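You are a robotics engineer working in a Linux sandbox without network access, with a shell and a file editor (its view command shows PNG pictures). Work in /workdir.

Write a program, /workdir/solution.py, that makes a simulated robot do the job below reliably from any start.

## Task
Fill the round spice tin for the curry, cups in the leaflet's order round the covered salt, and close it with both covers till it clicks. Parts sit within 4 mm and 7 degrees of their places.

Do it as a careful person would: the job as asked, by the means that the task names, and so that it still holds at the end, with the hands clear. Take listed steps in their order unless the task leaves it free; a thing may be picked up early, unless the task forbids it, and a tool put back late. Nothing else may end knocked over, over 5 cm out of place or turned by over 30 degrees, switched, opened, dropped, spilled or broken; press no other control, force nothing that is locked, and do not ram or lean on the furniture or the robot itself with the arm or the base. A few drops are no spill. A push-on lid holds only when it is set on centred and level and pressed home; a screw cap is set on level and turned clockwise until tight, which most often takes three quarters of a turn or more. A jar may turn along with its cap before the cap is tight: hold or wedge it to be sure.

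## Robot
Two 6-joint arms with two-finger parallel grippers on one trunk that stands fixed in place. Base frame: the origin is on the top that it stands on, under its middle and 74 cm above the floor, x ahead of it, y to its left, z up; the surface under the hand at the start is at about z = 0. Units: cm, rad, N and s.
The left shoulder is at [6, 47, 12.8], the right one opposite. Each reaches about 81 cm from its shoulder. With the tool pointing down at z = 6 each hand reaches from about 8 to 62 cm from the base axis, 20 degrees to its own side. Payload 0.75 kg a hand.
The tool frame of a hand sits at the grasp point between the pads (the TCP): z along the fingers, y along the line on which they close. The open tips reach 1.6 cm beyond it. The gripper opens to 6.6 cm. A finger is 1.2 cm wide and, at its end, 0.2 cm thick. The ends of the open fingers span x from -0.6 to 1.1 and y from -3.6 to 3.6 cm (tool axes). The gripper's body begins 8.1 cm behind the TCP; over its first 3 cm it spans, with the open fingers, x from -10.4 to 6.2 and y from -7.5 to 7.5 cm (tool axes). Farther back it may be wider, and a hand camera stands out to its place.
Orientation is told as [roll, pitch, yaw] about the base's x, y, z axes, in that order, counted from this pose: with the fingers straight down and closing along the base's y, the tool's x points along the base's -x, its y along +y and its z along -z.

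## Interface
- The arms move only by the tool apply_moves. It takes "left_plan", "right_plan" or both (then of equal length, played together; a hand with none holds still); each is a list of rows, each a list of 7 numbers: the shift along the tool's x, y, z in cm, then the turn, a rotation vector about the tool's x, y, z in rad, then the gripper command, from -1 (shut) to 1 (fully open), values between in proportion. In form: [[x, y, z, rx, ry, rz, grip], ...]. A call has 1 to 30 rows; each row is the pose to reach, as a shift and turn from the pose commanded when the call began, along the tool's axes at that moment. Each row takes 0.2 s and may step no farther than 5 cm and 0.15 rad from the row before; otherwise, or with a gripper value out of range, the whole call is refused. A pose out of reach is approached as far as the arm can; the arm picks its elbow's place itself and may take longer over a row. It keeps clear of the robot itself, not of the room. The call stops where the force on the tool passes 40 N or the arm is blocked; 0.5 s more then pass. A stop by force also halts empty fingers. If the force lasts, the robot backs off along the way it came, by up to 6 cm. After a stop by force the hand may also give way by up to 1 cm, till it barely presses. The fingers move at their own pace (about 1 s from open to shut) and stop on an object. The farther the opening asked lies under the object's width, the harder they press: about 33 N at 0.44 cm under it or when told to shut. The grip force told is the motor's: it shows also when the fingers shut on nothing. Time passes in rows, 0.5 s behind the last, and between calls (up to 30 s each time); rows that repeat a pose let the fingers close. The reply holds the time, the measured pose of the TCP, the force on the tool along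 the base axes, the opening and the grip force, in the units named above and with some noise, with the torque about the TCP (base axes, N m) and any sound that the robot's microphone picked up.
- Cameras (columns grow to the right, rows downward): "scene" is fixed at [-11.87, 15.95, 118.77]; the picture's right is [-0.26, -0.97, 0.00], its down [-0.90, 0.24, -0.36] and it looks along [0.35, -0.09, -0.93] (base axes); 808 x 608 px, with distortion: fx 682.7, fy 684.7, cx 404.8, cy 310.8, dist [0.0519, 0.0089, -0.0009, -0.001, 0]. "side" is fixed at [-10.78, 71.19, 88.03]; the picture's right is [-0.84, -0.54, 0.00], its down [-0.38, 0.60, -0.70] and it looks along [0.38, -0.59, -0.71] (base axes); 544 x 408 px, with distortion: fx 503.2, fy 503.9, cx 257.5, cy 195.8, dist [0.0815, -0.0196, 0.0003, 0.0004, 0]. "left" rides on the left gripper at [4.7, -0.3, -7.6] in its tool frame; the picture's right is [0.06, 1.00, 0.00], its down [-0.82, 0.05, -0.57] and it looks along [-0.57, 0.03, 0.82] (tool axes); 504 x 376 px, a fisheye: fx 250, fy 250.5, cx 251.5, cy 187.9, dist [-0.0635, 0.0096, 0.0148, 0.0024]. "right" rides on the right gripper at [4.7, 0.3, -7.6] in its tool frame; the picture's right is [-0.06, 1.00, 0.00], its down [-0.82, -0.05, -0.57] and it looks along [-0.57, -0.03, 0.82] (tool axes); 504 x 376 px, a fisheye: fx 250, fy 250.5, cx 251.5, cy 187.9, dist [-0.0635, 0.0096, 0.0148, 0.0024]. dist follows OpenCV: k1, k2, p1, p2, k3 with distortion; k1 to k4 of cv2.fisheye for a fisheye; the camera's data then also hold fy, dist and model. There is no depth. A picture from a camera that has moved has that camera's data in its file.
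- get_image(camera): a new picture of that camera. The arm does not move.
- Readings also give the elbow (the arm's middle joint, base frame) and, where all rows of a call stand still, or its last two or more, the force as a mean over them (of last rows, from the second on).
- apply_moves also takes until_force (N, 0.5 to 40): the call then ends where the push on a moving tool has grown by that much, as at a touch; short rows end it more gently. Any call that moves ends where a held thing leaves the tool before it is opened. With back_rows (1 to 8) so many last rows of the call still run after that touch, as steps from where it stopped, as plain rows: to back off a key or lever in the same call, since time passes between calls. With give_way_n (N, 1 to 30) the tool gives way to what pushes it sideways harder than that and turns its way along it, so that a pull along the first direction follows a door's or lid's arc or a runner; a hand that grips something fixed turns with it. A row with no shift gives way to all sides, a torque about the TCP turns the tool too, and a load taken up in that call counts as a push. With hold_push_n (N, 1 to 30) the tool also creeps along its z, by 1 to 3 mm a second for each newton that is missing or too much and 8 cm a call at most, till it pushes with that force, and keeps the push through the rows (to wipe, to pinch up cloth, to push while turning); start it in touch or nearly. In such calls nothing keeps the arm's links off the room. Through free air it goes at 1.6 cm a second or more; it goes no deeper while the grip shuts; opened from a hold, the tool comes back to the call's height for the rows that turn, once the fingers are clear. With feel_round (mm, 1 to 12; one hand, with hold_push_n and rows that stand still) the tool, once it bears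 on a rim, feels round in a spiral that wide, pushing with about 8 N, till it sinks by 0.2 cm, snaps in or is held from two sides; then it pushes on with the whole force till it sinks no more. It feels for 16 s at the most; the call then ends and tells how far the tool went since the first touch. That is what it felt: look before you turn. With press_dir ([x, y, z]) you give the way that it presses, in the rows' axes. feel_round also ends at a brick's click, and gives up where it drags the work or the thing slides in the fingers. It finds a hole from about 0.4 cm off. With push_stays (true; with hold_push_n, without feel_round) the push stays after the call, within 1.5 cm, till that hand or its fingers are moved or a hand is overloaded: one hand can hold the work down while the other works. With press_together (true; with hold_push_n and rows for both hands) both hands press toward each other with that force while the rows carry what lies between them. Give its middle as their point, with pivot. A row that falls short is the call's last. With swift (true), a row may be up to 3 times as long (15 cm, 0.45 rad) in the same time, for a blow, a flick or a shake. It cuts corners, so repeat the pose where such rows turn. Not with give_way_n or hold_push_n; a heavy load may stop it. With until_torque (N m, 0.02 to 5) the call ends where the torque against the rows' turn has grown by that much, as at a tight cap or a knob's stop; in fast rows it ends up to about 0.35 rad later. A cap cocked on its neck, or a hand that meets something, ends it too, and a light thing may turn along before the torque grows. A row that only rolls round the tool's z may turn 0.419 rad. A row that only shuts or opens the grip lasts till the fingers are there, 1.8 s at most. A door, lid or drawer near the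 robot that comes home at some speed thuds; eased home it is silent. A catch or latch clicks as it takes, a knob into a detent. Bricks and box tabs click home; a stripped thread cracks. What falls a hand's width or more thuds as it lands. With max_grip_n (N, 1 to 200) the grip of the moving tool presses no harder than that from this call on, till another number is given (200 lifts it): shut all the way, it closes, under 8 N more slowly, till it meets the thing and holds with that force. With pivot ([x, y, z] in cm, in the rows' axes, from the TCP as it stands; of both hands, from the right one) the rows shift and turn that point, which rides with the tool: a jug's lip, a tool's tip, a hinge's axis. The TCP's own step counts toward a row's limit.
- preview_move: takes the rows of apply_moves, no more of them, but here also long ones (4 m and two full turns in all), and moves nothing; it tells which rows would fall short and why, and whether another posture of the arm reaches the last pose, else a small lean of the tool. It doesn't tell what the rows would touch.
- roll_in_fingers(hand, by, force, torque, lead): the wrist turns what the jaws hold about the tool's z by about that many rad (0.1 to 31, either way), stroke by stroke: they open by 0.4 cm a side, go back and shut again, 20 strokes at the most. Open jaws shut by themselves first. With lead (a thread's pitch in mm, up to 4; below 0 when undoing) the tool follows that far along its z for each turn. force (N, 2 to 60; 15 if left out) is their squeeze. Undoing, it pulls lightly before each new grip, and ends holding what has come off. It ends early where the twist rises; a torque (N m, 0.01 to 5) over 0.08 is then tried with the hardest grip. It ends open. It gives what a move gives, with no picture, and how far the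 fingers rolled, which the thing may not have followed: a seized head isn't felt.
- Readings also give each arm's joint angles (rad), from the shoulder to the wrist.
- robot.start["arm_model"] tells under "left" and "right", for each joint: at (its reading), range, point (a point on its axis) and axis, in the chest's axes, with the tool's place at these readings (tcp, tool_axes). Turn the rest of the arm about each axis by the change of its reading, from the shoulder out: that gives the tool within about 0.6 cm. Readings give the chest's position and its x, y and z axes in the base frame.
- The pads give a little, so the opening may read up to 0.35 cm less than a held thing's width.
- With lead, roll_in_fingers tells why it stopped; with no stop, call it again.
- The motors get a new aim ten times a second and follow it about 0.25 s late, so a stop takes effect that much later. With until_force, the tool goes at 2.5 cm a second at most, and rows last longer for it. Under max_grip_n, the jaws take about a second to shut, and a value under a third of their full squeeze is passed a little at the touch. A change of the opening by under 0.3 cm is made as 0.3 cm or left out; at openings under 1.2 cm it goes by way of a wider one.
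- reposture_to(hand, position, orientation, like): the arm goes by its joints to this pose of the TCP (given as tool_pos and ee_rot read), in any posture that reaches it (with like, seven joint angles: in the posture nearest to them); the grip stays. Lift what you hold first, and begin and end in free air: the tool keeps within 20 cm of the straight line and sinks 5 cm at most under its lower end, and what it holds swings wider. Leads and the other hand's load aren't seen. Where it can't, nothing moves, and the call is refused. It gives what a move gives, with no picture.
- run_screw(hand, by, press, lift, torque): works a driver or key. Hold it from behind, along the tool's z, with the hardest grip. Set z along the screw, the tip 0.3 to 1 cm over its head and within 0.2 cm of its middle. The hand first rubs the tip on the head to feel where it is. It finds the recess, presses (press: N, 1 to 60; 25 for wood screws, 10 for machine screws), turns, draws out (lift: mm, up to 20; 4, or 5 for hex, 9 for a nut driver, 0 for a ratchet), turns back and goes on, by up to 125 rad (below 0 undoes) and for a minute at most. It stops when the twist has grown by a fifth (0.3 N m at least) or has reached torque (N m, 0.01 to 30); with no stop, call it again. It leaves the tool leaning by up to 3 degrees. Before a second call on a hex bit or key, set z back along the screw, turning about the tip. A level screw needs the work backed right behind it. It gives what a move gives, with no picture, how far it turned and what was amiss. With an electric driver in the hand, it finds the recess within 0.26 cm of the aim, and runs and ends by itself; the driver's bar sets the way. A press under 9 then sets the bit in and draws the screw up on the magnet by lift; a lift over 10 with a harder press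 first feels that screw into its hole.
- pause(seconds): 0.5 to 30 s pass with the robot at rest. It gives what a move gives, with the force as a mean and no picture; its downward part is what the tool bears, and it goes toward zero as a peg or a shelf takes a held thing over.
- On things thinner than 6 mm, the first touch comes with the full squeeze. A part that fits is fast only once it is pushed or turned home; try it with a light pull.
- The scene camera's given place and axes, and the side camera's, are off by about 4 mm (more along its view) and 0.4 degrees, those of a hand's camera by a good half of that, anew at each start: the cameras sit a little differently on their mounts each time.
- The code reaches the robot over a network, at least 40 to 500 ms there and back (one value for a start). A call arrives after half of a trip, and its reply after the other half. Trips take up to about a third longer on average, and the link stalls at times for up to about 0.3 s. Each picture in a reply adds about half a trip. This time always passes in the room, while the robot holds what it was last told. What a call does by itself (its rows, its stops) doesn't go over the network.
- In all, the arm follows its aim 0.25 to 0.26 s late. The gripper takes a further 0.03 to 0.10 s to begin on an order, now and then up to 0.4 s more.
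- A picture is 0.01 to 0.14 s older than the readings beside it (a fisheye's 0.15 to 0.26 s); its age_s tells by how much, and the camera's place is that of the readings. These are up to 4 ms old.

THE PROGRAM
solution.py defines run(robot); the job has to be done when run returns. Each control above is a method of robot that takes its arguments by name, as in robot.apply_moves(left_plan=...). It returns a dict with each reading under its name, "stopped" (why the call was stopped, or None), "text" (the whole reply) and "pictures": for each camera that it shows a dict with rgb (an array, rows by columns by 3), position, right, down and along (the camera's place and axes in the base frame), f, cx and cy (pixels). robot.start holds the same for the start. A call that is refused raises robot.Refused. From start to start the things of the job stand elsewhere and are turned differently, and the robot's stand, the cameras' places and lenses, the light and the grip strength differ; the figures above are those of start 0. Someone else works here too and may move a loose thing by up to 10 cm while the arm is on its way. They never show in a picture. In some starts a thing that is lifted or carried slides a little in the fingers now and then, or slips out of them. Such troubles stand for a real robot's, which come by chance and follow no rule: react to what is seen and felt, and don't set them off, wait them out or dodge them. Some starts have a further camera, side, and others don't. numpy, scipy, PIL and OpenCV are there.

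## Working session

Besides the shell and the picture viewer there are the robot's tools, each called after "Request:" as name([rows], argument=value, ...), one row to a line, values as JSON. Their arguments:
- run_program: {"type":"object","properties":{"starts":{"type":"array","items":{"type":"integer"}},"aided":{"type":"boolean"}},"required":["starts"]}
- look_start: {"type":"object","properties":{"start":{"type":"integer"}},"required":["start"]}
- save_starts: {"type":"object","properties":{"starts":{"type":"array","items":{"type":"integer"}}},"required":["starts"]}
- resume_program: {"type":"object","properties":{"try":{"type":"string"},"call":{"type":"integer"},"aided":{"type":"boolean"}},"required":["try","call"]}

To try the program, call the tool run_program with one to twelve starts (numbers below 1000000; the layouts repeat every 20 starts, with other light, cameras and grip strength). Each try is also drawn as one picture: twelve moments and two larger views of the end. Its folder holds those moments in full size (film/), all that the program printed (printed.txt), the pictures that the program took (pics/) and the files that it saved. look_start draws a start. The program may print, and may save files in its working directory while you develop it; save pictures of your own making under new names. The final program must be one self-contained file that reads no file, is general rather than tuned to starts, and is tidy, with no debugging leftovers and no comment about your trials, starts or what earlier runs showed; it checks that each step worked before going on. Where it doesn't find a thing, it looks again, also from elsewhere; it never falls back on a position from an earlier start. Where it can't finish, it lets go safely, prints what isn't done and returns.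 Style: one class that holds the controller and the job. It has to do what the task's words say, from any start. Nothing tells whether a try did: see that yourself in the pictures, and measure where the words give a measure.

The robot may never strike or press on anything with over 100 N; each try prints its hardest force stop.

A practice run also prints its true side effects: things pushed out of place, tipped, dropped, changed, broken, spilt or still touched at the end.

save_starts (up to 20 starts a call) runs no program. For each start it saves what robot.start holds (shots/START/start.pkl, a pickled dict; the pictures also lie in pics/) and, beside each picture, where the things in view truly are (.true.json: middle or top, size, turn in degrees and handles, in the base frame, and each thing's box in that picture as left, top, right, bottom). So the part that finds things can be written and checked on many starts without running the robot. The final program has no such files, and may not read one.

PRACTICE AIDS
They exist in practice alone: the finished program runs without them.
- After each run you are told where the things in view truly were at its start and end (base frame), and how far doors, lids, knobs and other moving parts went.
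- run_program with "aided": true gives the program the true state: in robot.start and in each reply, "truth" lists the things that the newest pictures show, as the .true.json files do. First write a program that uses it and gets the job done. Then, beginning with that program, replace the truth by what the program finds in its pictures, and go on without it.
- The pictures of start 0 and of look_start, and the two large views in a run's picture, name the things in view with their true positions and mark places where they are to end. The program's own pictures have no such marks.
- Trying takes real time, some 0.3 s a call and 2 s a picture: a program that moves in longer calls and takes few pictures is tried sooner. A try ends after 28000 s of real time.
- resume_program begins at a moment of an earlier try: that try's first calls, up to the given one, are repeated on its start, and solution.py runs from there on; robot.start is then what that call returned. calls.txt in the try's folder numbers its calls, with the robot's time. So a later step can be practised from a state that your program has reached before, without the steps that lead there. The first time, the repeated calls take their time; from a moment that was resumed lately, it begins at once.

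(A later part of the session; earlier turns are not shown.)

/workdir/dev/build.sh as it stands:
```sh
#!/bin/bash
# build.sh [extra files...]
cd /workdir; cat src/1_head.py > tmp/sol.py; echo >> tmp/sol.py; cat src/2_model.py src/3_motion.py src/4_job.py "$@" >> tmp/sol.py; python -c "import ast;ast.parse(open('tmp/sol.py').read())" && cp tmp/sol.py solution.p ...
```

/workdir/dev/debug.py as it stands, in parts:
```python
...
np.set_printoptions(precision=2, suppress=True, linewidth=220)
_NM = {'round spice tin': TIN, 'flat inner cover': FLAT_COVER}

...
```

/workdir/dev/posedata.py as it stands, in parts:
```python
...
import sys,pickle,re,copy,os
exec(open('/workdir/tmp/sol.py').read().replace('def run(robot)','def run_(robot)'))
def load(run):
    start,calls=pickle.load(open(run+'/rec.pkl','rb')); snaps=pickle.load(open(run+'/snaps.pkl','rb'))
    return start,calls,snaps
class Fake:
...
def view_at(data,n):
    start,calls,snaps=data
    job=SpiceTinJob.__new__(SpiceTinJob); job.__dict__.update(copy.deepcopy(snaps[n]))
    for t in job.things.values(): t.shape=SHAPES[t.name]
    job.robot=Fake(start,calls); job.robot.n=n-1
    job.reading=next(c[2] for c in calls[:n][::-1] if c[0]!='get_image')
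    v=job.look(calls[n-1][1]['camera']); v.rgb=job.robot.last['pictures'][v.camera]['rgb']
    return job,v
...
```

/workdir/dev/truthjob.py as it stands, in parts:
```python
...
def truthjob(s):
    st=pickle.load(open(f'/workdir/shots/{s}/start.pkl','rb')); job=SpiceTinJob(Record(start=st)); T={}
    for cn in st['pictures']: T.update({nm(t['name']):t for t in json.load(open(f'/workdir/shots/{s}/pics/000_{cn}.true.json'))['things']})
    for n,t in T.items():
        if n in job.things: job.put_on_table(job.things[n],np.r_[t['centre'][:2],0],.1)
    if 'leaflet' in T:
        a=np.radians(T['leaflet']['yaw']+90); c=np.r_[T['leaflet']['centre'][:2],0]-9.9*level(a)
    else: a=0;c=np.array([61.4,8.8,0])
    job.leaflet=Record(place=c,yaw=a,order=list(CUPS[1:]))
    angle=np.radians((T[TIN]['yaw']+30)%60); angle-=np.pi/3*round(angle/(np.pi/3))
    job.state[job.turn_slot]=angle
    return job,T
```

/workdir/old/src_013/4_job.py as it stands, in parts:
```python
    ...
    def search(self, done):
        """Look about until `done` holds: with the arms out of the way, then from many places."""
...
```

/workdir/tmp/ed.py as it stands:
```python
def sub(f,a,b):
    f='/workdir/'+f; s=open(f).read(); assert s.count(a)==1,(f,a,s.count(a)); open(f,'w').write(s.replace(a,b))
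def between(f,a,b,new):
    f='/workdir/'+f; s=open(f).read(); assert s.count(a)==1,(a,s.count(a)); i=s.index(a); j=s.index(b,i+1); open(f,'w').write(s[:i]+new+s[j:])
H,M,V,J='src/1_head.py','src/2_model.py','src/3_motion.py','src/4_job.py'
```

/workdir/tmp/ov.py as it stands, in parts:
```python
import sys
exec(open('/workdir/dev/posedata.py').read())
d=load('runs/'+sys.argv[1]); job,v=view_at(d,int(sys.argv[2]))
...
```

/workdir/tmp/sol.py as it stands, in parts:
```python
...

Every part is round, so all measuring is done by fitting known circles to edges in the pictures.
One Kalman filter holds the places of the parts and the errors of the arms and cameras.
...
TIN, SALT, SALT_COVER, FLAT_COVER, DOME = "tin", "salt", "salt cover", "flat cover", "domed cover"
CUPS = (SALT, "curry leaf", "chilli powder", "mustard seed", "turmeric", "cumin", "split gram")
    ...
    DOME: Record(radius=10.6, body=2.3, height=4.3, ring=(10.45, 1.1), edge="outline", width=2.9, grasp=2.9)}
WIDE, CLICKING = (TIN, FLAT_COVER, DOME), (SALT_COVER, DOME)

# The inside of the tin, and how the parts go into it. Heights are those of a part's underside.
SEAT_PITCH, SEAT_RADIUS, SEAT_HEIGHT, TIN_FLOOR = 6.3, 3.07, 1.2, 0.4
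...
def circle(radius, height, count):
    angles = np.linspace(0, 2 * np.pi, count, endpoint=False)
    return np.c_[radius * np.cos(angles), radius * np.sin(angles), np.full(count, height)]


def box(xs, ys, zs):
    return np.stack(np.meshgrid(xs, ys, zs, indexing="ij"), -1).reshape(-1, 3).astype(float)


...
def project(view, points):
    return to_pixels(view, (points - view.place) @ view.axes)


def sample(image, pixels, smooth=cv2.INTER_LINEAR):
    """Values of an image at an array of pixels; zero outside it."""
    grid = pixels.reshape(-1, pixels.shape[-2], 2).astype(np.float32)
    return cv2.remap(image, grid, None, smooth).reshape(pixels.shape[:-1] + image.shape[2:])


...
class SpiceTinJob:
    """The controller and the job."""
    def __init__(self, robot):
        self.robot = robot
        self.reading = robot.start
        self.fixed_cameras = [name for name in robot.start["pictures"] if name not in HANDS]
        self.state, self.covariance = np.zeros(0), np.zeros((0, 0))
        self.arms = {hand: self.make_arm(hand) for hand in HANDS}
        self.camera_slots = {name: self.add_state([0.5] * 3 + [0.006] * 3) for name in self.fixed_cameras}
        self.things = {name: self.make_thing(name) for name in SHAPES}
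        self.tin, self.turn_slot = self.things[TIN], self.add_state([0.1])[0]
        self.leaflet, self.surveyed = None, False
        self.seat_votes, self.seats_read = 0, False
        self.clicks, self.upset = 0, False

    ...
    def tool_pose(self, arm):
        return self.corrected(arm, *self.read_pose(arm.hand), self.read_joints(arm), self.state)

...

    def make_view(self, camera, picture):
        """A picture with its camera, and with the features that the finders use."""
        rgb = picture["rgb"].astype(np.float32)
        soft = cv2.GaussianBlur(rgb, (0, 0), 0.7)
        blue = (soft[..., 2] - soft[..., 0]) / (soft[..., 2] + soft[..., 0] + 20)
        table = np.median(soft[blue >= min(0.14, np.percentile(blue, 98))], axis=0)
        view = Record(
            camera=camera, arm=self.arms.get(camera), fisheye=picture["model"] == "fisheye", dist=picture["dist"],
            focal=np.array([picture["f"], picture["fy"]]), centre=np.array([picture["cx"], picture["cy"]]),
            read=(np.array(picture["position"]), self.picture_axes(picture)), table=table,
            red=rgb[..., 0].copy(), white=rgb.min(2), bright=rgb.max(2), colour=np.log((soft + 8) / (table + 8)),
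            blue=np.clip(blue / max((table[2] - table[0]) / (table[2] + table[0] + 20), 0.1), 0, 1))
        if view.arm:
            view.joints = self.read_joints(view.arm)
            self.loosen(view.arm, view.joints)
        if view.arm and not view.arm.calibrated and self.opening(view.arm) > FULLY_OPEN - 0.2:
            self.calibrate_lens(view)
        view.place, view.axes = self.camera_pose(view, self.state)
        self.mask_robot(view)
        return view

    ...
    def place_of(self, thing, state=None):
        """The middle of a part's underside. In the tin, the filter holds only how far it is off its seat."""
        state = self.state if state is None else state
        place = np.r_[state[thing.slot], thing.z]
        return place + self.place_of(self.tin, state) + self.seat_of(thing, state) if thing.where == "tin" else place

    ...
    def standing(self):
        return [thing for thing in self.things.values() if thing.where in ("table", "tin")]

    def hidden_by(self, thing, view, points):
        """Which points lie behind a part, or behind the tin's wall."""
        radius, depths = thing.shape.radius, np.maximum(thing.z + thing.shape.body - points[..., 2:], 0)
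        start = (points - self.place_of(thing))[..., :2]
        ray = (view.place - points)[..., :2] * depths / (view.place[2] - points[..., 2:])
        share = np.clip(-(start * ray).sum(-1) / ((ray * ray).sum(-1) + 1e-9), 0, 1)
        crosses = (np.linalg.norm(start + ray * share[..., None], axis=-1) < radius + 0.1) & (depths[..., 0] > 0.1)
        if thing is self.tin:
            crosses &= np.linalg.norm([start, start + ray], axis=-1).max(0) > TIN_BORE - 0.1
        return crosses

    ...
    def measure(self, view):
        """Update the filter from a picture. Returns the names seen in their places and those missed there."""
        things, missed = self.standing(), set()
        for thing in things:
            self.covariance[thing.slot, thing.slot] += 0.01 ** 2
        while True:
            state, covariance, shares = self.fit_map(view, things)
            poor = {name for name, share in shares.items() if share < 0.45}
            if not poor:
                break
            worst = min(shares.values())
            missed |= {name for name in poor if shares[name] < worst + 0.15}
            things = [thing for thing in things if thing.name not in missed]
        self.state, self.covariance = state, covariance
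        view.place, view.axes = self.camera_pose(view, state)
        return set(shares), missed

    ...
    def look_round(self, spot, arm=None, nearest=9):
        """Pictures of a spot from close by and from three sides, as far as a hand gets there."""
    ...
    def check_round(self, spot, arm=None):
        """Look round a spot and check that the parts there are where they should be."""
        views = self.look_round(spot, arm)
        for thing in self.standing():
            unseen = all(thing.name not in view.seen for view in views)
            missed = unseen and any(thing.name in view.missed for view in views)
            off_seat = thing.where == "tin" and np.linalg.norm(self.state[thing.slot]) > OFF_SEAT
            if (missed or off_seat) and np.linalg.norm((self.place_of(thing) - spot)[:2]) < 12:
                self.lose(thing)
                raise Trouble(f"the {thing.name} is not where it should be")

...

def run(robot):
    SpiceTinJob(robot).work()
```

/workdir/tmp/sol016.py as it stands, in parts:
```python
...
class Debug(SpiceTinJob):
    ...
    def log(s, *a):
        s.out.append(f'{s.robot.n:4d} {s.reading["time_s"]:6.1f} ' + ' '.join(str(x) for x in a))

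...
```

```bash
cd /workdir && for r in runs/0[12][1345679]_start*; do [ -d $r/pics ] && ! ls $r/pics | grep -q side && echo -n "noside:$r "; done; echo; cat > dev/t_cast.py <<'EOF'
import pickle,json,sys,time,glob,os
exec(open('tmp/sol.py').read().replace('def run(robot)','def run_(robot)'))
np.set_printoptions(precision=2,suppress=True,linewidth=170)
NM={'round spice tin':TIN,'flat inner cover':FLAT_COVER}
nm=lambda n:NM.get(n,n.replace(' cup',''))
rows=[]
for s in sorted(int(os.path.basename(p)) for p in glob.glob('shots/*')):
    st=pickle.load(open(f'shots/{s}/start.pkl','rb')); job=SpiceTinJob(Record(start=st))
    T={}
    for cn in st['pictures']: T.update({nm(t['name']):t for t in json.load(open(f'shots/{s}/pics/000_{cn}.true.json'))['things']})
    for cn in st['pictures']:
        v=job.make_view(cn,st['pictures'][cn]); rgb=cv2.GaussianBlur(st['pictures'][cn]['rgb'].astype(np.float32),(0,0),.7)
        P=box(np.arange(10,58,1.),np.arange(-45,45,1.),[0]); ok=np.ones(len(P),bool)
        for n,t in T.items():
            if n!='leaflet': ok&=np.hypot(*(P[:,:2]-t['centre'][:2]).T)>t['size'][0]/2+5
        px=project(v,P[ok]); c=sample(rgb,px)[sample(v.clear,px,cv2.INTER_NEAREST)>0]
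        if len(c)<60: continue
        lr=np.log((c[:,0]+8)/(c[:,2]+8)); tab=np.median(c[lr<np.percentile(lr,70)],0)
        st_=[]
        for n in (DOME,FLAT_COVER):
            if n in T:
                px=project(v,np.r_[T[n]['centre'][:2],0]+circle(6,1,40)); st_+=list(sample(rgb,px)[sample(v.clear,px,cv2.INTER_NEAREST)>0])
        f=lambda x:np.log((x[0]+8)/(x[2]+8))
        rows.append((s,cn,f(tab),f(v.table),f(np.median(st_,0)) if len(st_)>25 else np.nan,tab,v.table))
pickle.dump(rows,open('tmp/cast.pkl','wb'))
for cn in ('scene','side','left','right'):
    a=np.array([r[2:5] for r in rows if r[1]==cn]); q=[0,5,50,95,100]
    print(cn,len(a),'table',np.percentile(a[:,0],q),'est-true',np.percentile(a[:,1]-a[:,0],q),'steel',np.nanpercentile(a[:,2],q),'steel-table',np.nanpercentile(a[:,2]-a[:,0],q))
for r in sorted(rows,key=lambda r:-r[2])[:12]: print(r[0],r[1],np.array(r[2:5]),r[5],r[6])
for r in sorted(rows,key=lambda r:r[2])[:5]: print(r[0],r[1],np.array(r[2:5]),r[5],r[6])
EOF
python dev/t_cast.py
```

```text
noside:runs/021_start20 
scene 100 table [-0.62 -0.54 -0.44 -0.34 -0.28] est-true [-0.04 -0.02  0.01  0.02  0.03] steel [-0.06  0.02  0.11  0.22  0.26] steel-table [0.52 0.53 0.55 0.57 0.59]
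side 100 table [-0.7  -0.56 -0.46 -0.36 -0.19] est-true [-0.12 -0.01  0.02  0.04  0.05] steel [-0.13  0.01  0.11  0.22  0.3 ] steel-table [0.46 0.53 0.58 0.6  0.65]
left 100 table [-0.64 -0.57 -0.46 -0.34 -0.15] est-true [-0.04 -0.01  0.01  0.03  0.04] steel [-0.09 -0.02  0.1   0.2   0.24] steel-table [0.47 0.51 0.56 0.58 0.58]
right 100 table [-0.61 -0.55 -0.45 -0.32 -0.26] est-true [-0.04 -0.01  0.02  0.03  0.04] steel [-0.29 -0.28  0.11  0.2   0.28] steel-table [0.15 0.19 0.56 0.58 0.59]
522 left [-0.15 -0.19   nan] [ 93.47 102.83 110.33] [77.72 87.9  95.59]
500 side [-0.19 -0.31  0.3 ] [70.31 79.99 86.57] [48.98 61.51 69.57]
528 right [-0.26 -0.3   0.28] [57.71 70.72 77.09] [60.75 76.25 84.97]
5 scene [-0.28 -0.31  0.26] [67.66 82.68 91.61] [61.54 77.29 87.08]
510 scene [-0.29 -0.32  0.26] [68.61 84.26 94.53] [61.84 77.91 87.8 ]
579 left [-0.29 -0.31   nan] [ 88.59 110.2  121.45] [ 88.28 111.22 123.05]
509 side [-0.29 -0.31  0.27] [56.55 70.66 78.67] [54.9  69.53 77.47]
544 right [-0.3  -0.31   nan] [ 97.82 123.56 134.78] [ 91.56 116.59 127.88]
505 scene [-0.3  -0.32  0.25] [64.56 79.98 89.95] [55.94 70.71 79.87]
526 left [-0.31 -0.32  0.24] [ 81.89 103.61 114.09] [ 84.02 106.99 118.23]
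544 scene [-0.31 -0.33  0.22] [ 78.9   98.85 110.36] [68.83 88.33 99.14]
547 right [-0.31 -0.31   nan] [ 74.08  93.39 103.83] [ 71.55  90.44 100.82]
543 side [-0.7  -0.68 -0.13] [ 50.92  80.41 110.73] [ 51.68  80.63 109.9 ]
11 left [-0.64 -0.64   nan] [ 60.56  92.16 122.21] [ 56.62  86.21 113.95]
541 left [-0.64 -0.6  -0.06] [ 60.16  94.5  121.06] [ 63.97  97.61 123.32]
567 scene [-0.62 -0.6    nan] [ 70.94 104.24 138.29] [ 67.76  98.97 130.6 ]
540 right [-0.61 -0.58   nan] [ 76.44 113.3  148.1 ] [ 70.71 103.35 133.1 ]
```

```bash
cd /workdir && cp tmp/sol.py tmp/sol_old.py && python - <<'EOF'
exec(open('tmp/ed.py').read())
sub(M,'''        blue = (soft[..., 2] - soft[..., 0]) / (soft[..., 2] + soft[..., 0] + 20)
        table = np.median(soft[blue >= min(0.14, np.percentile(blue, 98))], axis=0)
''','''        warmth = np.log((soft[..., 0] + 8) / (soft[..., 2] + 8))
        table = np.median(soft[warmth < np.percentile(warmth, 2) + 0.15], axis=0)
        colour = np.log((soft + 8) / (table + 8))
''')
sub(M,'''white=rgb.min(2), bright=rgb.max(2), colour=np.log((soft + 8) / (table + 8)),
            blue=np.clip(blue / max((table[2] - table[0]) / (table[2] + table[0] + 20), 0.1), 0, 1))''','''white=rgb.min(2), bright=rgb.max(2), colour=colour,
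            blue=np.clip(1 - (colour[..., 0] - colour[..., 2]) / 0.45, 0, 1))''')
sub(H,'''WIDE, CLICKING = (TIN, FLAT_COVER, DOME), (SALT_COVER, DOME)
''','''WIDE, CLICKING = (TIN, FLAT_COVER, DOME), (SALT_COVER, DOME)
UNDER = {SALT_COVER: {SALT}, FLAT_COVER: {*CUPS, SALT_COVER}, DOME: {*CUPS, SALT_COVER, FLAT_COVER, TIN}}
''')
sub(M,'''    def hidden_by(self, thing, view, points):''','''    def uncovered(self):
        """The standing parts that are not under one of the covers."""
        covered = set().union(*(names for cover, names in UNDER.items() if self.things[cover].where == "tin"))
        return [thing for thing in self.standing() if thing.name not in covered]

    def hidden_by(self, thing, view, points):''')
sub(M,"things, missed = self.standing(), set()","things, missed = self.uncovered(), set()")
sub(J,'''        views = self.look_round(spot, arm)
        for thing in self.standing():''','''        views = self.look_round(spot, arm)
        for thing in self.uncovered():''')
EOF
dev/build.sh && cat > dev/t_look.py <<'EOF'
"""t_look.py SOLUTION OUT RUN...: redo every recorded look with this solution; keeps shares and states"""
import sys,pickle
src=open('/workdir/dev/posedata.py').read().replace('/workdir/tmp/sol.py',sys.argv[1]); exec(src)
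cv2.setNumThreads(1)
res={}; fit=SpiceTinJob.fit_map; got=[]
def spy(s,v,t):
    r=fit(s,v,t); got.append(dict(r[2])); return r
SpiceTinJob.fit_map=spy
for run in sys.argv[3:]:
    d=load(run)
    for n in sorted(d[2]):
        got.clear(); before={k:t.where for k,t in d[2][n]['things'].items()}
        job,v=view_at(d,n); arm=v.arm
        T=d[1][n-1][2].get('truth') or []; T=T['things'] if isinstance(T,dict) else T
        res[run[5:],n]=dict(cam=v.camera,seen=v.seen,missed=v.missed,shares=got[0],table=v.table,before=before,truth=T,
            places={t.name:job.place_of(t) for t in job.standing()},tool=job.tool_pose(arm)[0] if arm else None,held=(arm.held.thing.name,arm.held.offset) if arm and arm.held else None)
pickle.dump(res,open(sys.argv[2],'wb'))
EOF
export OMP_NUM_THREADS=1 OPENBLAS_NUM_THREADS=1; (python dev/t_look.py tmp/sol_old.py tmp/look_old.pkl runs/02[46]_start* & python dev/t_look.py tmp/sol.py tmp/look_new.pkl runs/02[46]_start* & wait); ls -la tmp/look_*.pkl
```

```text
-rw-r--r-- 1 agent agent 7625382 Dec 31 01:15 tmp/look_new.pkl
-rw-r--r-- 1 agent agent 7625362 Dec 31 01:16 tmp/look_old.pkl
```

```bash
cd /workdir && cat > dev/cmp_look.py <<'EOF'
import pickle,sys,numpy as np,collections
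NM={'round spice tin':'tin','flat inner cover':'flat cover'}
A,B=(pickle.load(open(f,'rb')) for f in sys.argv[1:3])
def stat(R):
    C=collections.Counter(); S=collections.defaultdict(list); bad=[]
    for k,r in R.items():
        T={NM.get(x['name'],x['name'].replace(' cup','')):x for x in r['truth']}
        flat=T.get('flat cover'); hidden=flat and flat['centre'][2]>4 and r['before']['flat cover'] is None
        for n,sh in r['shares'].items():
            if hidden or n not in T or n not in r['places'] or np.linalg.norm(r['places'][n][:2]-T[n]['centre'][:2])>1.6: continue
            key=(n if 'cover' in n or n=='tin' else 'cup',r['before'][n],'hand' if r['cam'] in('left','right') else 'fixed')
            S[key].append(sh); C[key]+=n in r['missed']
            if n in r['missed']: bad.append((k,n,round(sh,2)))
        for n in r['seen']:
            if n in T and n in r['places'] and np.linalg.norm(r['places'][n][:2]-T[n]['centre'][:2])>1.6: print('WRONG',k,n,r['places'][n],T[n]['centre'])
    return C,S,bad
(Ca,Sa,ba),(Cb,Sb,bb)=stat(A),stat(B)
for k in sorted(Sb): print(k,len(Sa[k]),len(Sb[k]),'missed',Ca[k],'->',Cb[k],'share 1/10/50%',np.percentile(Sa[k],[1,10,50]).round(2),np.percentile(Sb[k],[1,10,50]).round(2))
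print([b for b in bb if b[1]!='domed cover'])
d=np.array([np.linalg.norm(A[k]['tool']-B[k]['tool']) for k in A if A[k]['tool'] is not None]); print('tool diff',np.percentile(d,[50,90,99,100]))
d=np.array([np.abs(np.log(A[k]['table']/B[k]['table'])).max() for k in A]); print('table diff',np.percentile(d,[50,90,99,100]))
EOF
python dev/cmp_look.py tmp/look_old.pkl tmp/look_new.pkl
```

```text
('cup', 'table', 'fixed') 847 847 missed 12 -> 0 share 1/10/50% [0.44 0.93 1.  ] [0.94 1.   1.  ]
('cup', 'table', 'hand') 1371 1371 missed 9 -> 7 share 1/10/50% [0.47 0.8  1.  ] [0.5  0.83 1.  ]
('cup', 'tin', 'fixed') 540 541 missed 0 -> 0 share 1/10/50% [0.74 0.89 1.  ] [0.74 0.89 1.  ]
('cup', 'tin', 'hand') 3775 3774 missed 4 -> 4 share 1/10/50% [0.68 0.91 1.  ] [0.68 0.91 1.  ]
('domed cover', 'table', 'fixed') 307 307 missed 0 -> 0 share 1/10/50% [0.76 0.96 0.99] [0.87 0.97 0.99]
('domed cover', 'table', 'hand') 571 571 missed 74 -> 67 share 1/10/50% [0.03 0.39 0.79] [0.07 0.42 0.79]
('domed cover', 'tin', 'hand') 20 20 missed 0 -> 0 share 1/10/50% [0.74 0.8  0.9 ] [0.74 0.8  0.9 ]
('flat cover', 'table', 'fixed') 288 288 missed 0 -> 0 share 1/10/50% [0.74 0.91 0.98] [0.73 0.91 0.98]
('flat cover', 'table', 'hand') 577 577 missed 1 -> 2 share 1/10/50% [0.64 0.82 0.98] [0.62 0.83 0.98]
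('flat cover', 'tin', 'fixed') 20 20 missed 2 -> 2 share 1/10/50% [0.42 0.45 0.61] [0.42 0.45 0.64]
('flat cover', 'tin', 'hand') 136 136 missed 0 -> 0 share 1/10/50% [0.51 0.77 0.93] [0.51 0.77 0.93]
('salt cover', 'table', 'fixed') 221 221 missed 0 -> 0 share 1/10/50% [0.82 1.   1.  ] [0.82 1.   1.  ]
('salt cover', 'table', 'hand') 319 319 missed 2 -> 1 share 1/10/50% [0.6  0.85 1.  ] [0.63 0.86 1.  ]
('salt cover', 'tin', 'fixed') 6 6 missed 0 -> 0 share 1/10/50% [1. 1. 1.] [1. 1. 1.]
('salt cover', 'tin', 'hand') 91 91 missed 1 -> 1 share 1/10/50% [0.57 0.92 0.98] [0.57 0.92 0.98]
('tin', 'table', 'fixed') 310 310 missed 14 -> 2 share 1/10/50% [0.13 0.72 0.96] [0.72 0.88 0.97]
('tin', 'table', 'hand') 1303 1303 missed 6 -> 4 share 1/10/50% [0.49 0.75 0.94] [0.57 0.77 0.95]
[(('024_start22', 175), 'split gram', np.float64(0.29)), (('024_start22', 177), 'split gram', np.float64(0.18)), (('024_start22', 309), 'flat cover', np.float64(0.45)), (('024_start24', 74), 'tin', np.float64(0.42)), (('024_start28', 67), 'tin', np.float64(0.33)), (('024_start28', 72), 'tin', np.float64(0.42)), (('024_start29', 150), 'salt', np.float64(0.1)), (('024_start30', 53), 'chilli powder', np.float64(0.41)), (('024_start30', 89), 'turmeric', np.float64(0.08)), (('024_start32', 4), 'tin', np.float64(0.08)), (('024_start32', 147), 'tin', np.float64(0.0)), (('026_start37', 130), 'cumin', np.float64(0.4)), (('026_start39', 29), 'turmeric', np.float64(0.38)), (('026_start39', 138), 'salt', np.float64(0.42)), (('026_start41', 82), 'split gram', np.float64(0.42)), (('026_start47', 208), 'salt cover', np.float64(0.39)), (('026_start47', 311), 'flat cover', np.float64(0.41)), (('026_start53', 202), 'salt', np.float64(0.38)), (('026_start53', 204), 'salt', np.float64(0.31)), (('026_start54', 25), 'flat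 cover', np.float64(0.21)), (('026_start54', 35), 'flat cover', np.float64(0.43)), (('026_start54', 47), 'tin', np.float64(0.39)), (('026_start56', 321), 'salt cover', np.float64(0.36))]
tool diff [1.46147683e-08 5.02207212e-03 2.92312518e-02 2.87061627e-01]
table diff [0.00707803 0.07000299 1.7514019  6.76852465]
```

```bash
cd /workdir && cat > tmp/tb.py <<'EOF'
import pickle,sys,numpy as np,collections
np.set_printoptions(precision=2,suppress=True,linewidth=170)
for f in sys.argv[1:]:
    R=pickle.load(open(f,'rb')); G=collections.defaultdict(list)
    for k,r in R.items(): G[k[0],r['cam']].append((k[1],np.log(r['table']+8),r['held'] and r['held'][0]))
    out=[]
    for g,v in G.items():
        m=np.median([x[1] for x in v],0)
        for n,t,h in v: d=t-m; out.append((abs(d.mean()),abs(d[0]-d[2]),g,n,h))
    a=np.array([o[:2] for o in out]); print(f,'bright',np.percentile(a[:,0],[50,90,99,100]),'hue',np.percentile(a[:,1],[50,90,99,100]),'n bad',(a[:,0]>.5).sum(),(a[:,1]>.15).sum())
    print(collections.Counter(o[4] for o in out if o[0]>.5 or o[1]>.15)); print([(o[2][0],o[3]) for o in sorted(out,key=lambda o:-o[0]) if o[4] is None][:6])
EOF
python tmp/tb.py tmp/look_old.pkl tmp/look_new.pkl
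```

```text
tmp/look_old.pkl bright [0.05 0.15 1.44 2.6 ] hue [0.01 0.03 0.31 0.43] n bad 44 49
Counter({'curry leaf': 20, 'chilli powder': 13, 'salt': 6, 'turmeric': 4, 'cumin': 3, 'salt cover': 2, 'split gram': 1, None: 1})
[('026_start56', 133), ('026_start39', 123), ('024_start24', 130), ('026_start56', 128), ('026_start39', 121), ('026_start51', 43)]
tmp/look_new.pkl bright [0.05 0.15 1.21 2.44] hue [0.01 0.04 0.48 0.57] n bad 76 87
Counter({'curry leaf': 35, 'salt': 16, 'chilli powder': 14, 'salt cover': 11, 'turmeric': 5, 'cumin': 3, 'split gram': 3, None: 2})
[('026_start56', 133), ('026_start56', 128), ('024_start24', 130), ('026_start39', 123), ('026_start39', 121), ('026_start51', 43)]
```

```bash
cd /workdir && python - <<'EOF'
exec(open('tmp/ed.py').read())
sub(M,'''        warmth = np.log((soft[..., 0] + 8) / (soft[..., 2] + 8))
        table = np.median(soft[warmth < np.percentile(warmth, 2) + 0.15], axis=0)
''','''        table = self.table_colour(camera, soft)
''')
sub(M,'''    def make_view(self, camera, picture):''','''    def table_colour(self, camera, rgb):
        """The table top is the bluest thing about. Where hardly any of it shows, its last colour stands."""
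        warmth = np.log((rgb[..., 0] + 8) / (rgb[..., 2] + 8))
        table = self.tables.setdefault(camera, Record(warmth=np.percentile(warmth, 2) + 0.15))
        shown = warmth < table.warmth
        if shown.mean() >= 0.02:
            table.colour = np.median(rgb[shown], axis=0)
        return table.colour

    def make_view(self, camera, picture):''')
sub(M,"self.leaflet, self.surveyed = None, False","self.leaflet, self.tables, self.surveyed = None, {}, False")
s=open('dev/posedata.py').read()
s=s.replace("    job.robot=Fake(start,calls);","""    if not hasattr(job,'tables') and hasattr(job,'table_colour'):
        job.tables={}
        for c,p in start['pictures'].items(): job.table_colour(c,cv2.GaussianBlur(p['rgb'].astype(np.float32),(0,0),.7))
    job.robot=Fake(start,calls);""")
open('dev/posedata.py','w').write(s)
EOF
dev/build.sh; export OMP_NUM_THREADS=1 OPENBLAS_NUM_THREADS=1; (python dev/t_look.py tmp/sol.py tmp/look_a.pkl runs/024_start* runs/026_start3[78] & python dev/t_look.py tmp/sol.py tmp/look_b.pkl runs/026_start39 runs/026_start[45]* & wait); python - <<'EOF'
import pickle
A=pickle.load(open('tmp/look_a.pkl','rb')); A.update(pickle.load(open('tmp/look_b.pkl','rb'))); pickle.dump(A,open('tmp/look_new.pkl','wb'))
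EOF
python tmp/tb.py tmp/look_new.pkl; python dev/cmp_look.py tmp/look_old.pkl tmp/look_new.pkl | cut -c1-130 | grep -v "^\[(("; cat > dev/t_pickshare.py <<'EOF'
import pickle,re,sys,collections,numpy as np
R=pickle.load(open(sys.argv[1],'rb')); S=collections.defaultdict(list)
for run in sorted({k[0] for k in R}):
    cur=None; L=open(f'runs/{run}/log.txt').read().split('\n')
    for i,l in enumerate(L):
        m=re.search(r'PICK (.*?) \[',l)
        if m: cur,k=m[1],0
        if 'fingers' in l or 'TROUBLE' in l: cur=None
        g=lambda n:n if 'cover' in n else 'cup'
        if cur and re.search(r'look (left|right)',l) and 'MOVED' not in L[i-1]:
            S[g(cur),k].append((round(float(R[run,int(l[:4])]['shares'].get(cur,-1)),2),run,int(l[:4]))); k+=1
        m=re.search(r'RELEASED (.*?) \[',l)
        if m and 'look' in L[i+1] and 'scene' not in L[i+1]: S[g(m[1]),'rel'].append((round(float(R[run,int(l[:4])]['shares'].get(m[1],-1)),2),run,int(l[:4])))
for k in sorted(S,key=str): print(k,len(S[k]),'median',np.median([x[0] for x in S[k]]),sorted(S[k])[:3])
EOF
python dev/t_pickshare.py tmp/look_new.pkl
```

```text
tmp/look_new.pkl bright [0.04 0.12 0.23 0.63] hue [0.01 0.03 0.06 0.09] n bad 1 0
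Counter({None: 1})
[('026_start56', 133), ('026_start56', 128), ('024_start24', 130), ('026_start51', 43), ('024_start24', 125), ('026_start47', 70)]
('cup', 'table', 'fixed') 847 847 missed 12 -> 0 share 1/10/50% [0.44 0.93 1.  ] [0.94 1.   1.  ]
('cup', 'table', 'hand') 1371 1371 missed 9 -> 7 share 1/10/50% [0.47 0.8  1.  ] [0.5  0.82 1.  ]
('cup', 'tin', 'fixed') 540 541 missed 0 -> 0 share 1/10/50% [0.74 0.89 1.  ] [0.74 0.89 1.  ]
('cup', 'tin', 'hand') 3775 3774 missed 4 -> 4 share 1/10/50% [0.68 0.91 1.  ] [0.68 0.91 1.  ]
('domed cover', 'table', 'fixed') 307 307 missed 0 -> 0 share 1/10/50% [0.76 0.96 0.99] [0.87 0.97 0.99]
('domed cover', 'table', 'hand') 571 571 missed 74 -> 66 share 1/10/50% [0.03 0.39 0.79] [0.03 0.42 0.79]
('domed cover', 'tin', 'hand') 20 20 missed 0 -> 0 share 1/10/50% [0.74 0.8  0.9 ] [0.74 0.8  0.9 ]
('flat cover', 'table', 'fixed') 288 288 missed 0 -> 0 share 1/10/50% [0.74 0.91 0.98] [0.73 0.91 0.98]
('flat cover', 'table', 'hand') 577 577 missed 1 -> 2 share 1/10/50% [0.64 0.82 0.98] [0.62 0.83 0.98]
('flat cover', 'tin', 'fixed') 20 20 missed 2 -> 2 share 1/10/50% [0.42 0.45 0.61] [0.42 0.45 0.64]
('flat cover', 'tin', 'hand') 136 136 missed 0 -> 0 share 1/10/50% [0.51 0.77 0.93] [0.51 0.77 0.93]
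('salt cover', 'table', 'fixed') 221 221 missed 0 -> 0 share 1/10/50% [0.82 1.   1.  ] [0.82 1.   1.  ]
('salt cover', 'table', 'hand') 319 319 missed 2 -> 1 share 1/10/50% [0.6  0.85 1.  ] [0.6  0.86 1.  ]
('salt cover', 'tin', 'fixed') 6 6 missed 0 -> 0 share 1/10/50% [1. 1. 1.] [1. 1. 1.]
('salt cover', 'tin', 'hand') 91 91 missed 1 -> 1 share 1/10/50% [0.57 0.92 0.98] [0.57 0.92 0.98]
('tin', 'table', 'fixed') 310 310 missed 14 -> 2 share 1/10/50% [0.13 0.72 0.96] [0.72 0.88 0.97]
('tin', 'table', 'hand') 1303 1303 missed 6 -> 4 share 1/10/50% [0.49 0.75 0.94] [0.56 0.77 0.95]
tool diff [1.31775712e-08 5.03089624e-03 2.86812771e-02 2.87061627e-01]
table diff [0.0093799  0.08378161 1.8715591  6.31624413]
('cup', 'rel') 157 median 0.98 [(0.6, '024_start22', 38), (0.65, '026_start40', 35), (0.69, '024_start26', 35)]
('cup', 0) 169 median 1.0 [(0.77, '024_start30', 14), (0.77, '026_start37', 13), (0.79, '026_start55', 13)]
('cup', 1) 161 median 0.94 [(0.71, '024_start23', 43), (0.73, '026_start51', 150), (0.73, '026_start54', 15)]
('cup', 2) 161 median 0.89 [(0.6, '024_start29', 17), (0.67, '026_start54', 116), (0.69, '024_start32', 67)]
('domed cover', 'rel') 22 median 0.895 [(0.73, '024_start23', 342), (0.79, '026_start51', 306), (0.8, '026_start39', 313)]
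('domed cover', 0) 22 median 0.91 [(0.81, '026_start41', 328), (0.81, '026_start47', 320), (0.81, '026_start51', 271)]
('domed cover', 1) 22 median 0.92 [(0.71, '026_start41', 330), (0.73, '024_start32', 347), (0.79, '026_start54', 295)]
('domed cover', 2) 22 median 0.97 [(0.79, '026_start41', 308), (0.82, '024_start32', 325), (0.83, '026_start41', 335)]
('flat cover', 'rel') 19 median 1.0 [(0.84, '024_start23', 294), (0.96, '026_start53', 267), (0.98, '024_start24', 308)]
('flat cover', 0) 22 median 1.0 [(0.95, '024_start23', 268), (0.97, '026_start38', 349), (0.97, '026_start53', 248)]
('flat cover', 1) 21 median 1.0 [(0.96, '026_start38', 351), (0.98, '024_start26', 296), (0.98, '024_start30', 265)]
('flat cover', 2) 21 median 1.0 [(0.96, '024_start30', 267), (0.96, '026_start38', 354), (0.98, '024_start29', 234)]
('salt cover', 'rel') 20 median 0.98 [(0.9, '026_start53', 238), (0.92, '026_start45', 240), (0.93, '024_start22', 262)]
('salt cover', 0) 21 median 1.0 [(1.0, '024_start22', 213), (1.0, '024_start22', 234), (1.0, '024_start23', 236)]
('salt cover', 1) 21 median 1.0 [(0.98, '026_start56', 246), (1.0, '024_start22', 215), (1.0, '024_start22', 236)]
('salt cover', 2) 21 median 1.0 [(0.85, '024_start23', 240), (0.89, '024_start32', 241), (1.0, '024_start22', 217)]
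```

```bash
cd /workdir; ls; ls runs | tail -15; wc -l src/*.py solution.py; awk 'length>120' solution.py | wc -l; cat dev/build.sh
```

```text
dev
old
pics
runs
shots
solution.py
src
start0
tmp
026_start51
026_start53
026_start54
026_start55
026_start56
027_start100
027_start101
027_start102
027_start103
027_start104
027_start105
027_start106
027_start107
027_start108
027_start109
   346 src/1_head.py
   597 src/2_model.py
   214 src/3_motion.py
   583 src/4_job.py
  1741 solution.py
  3481 total
0
#!/bin/bash
# build.sh [extra files...]
cd /workdir; cat src/1_head.py > tmp/sol.py; echo >> tmp/sol.py; cat src/2_model.py src/3_motion.py src/4_job.py "$@" >> tmp/sol.py; python -c "import ast;ast.parse(open('tmp/sol.py').read())" && cp tmp/sol.py solution.py
```

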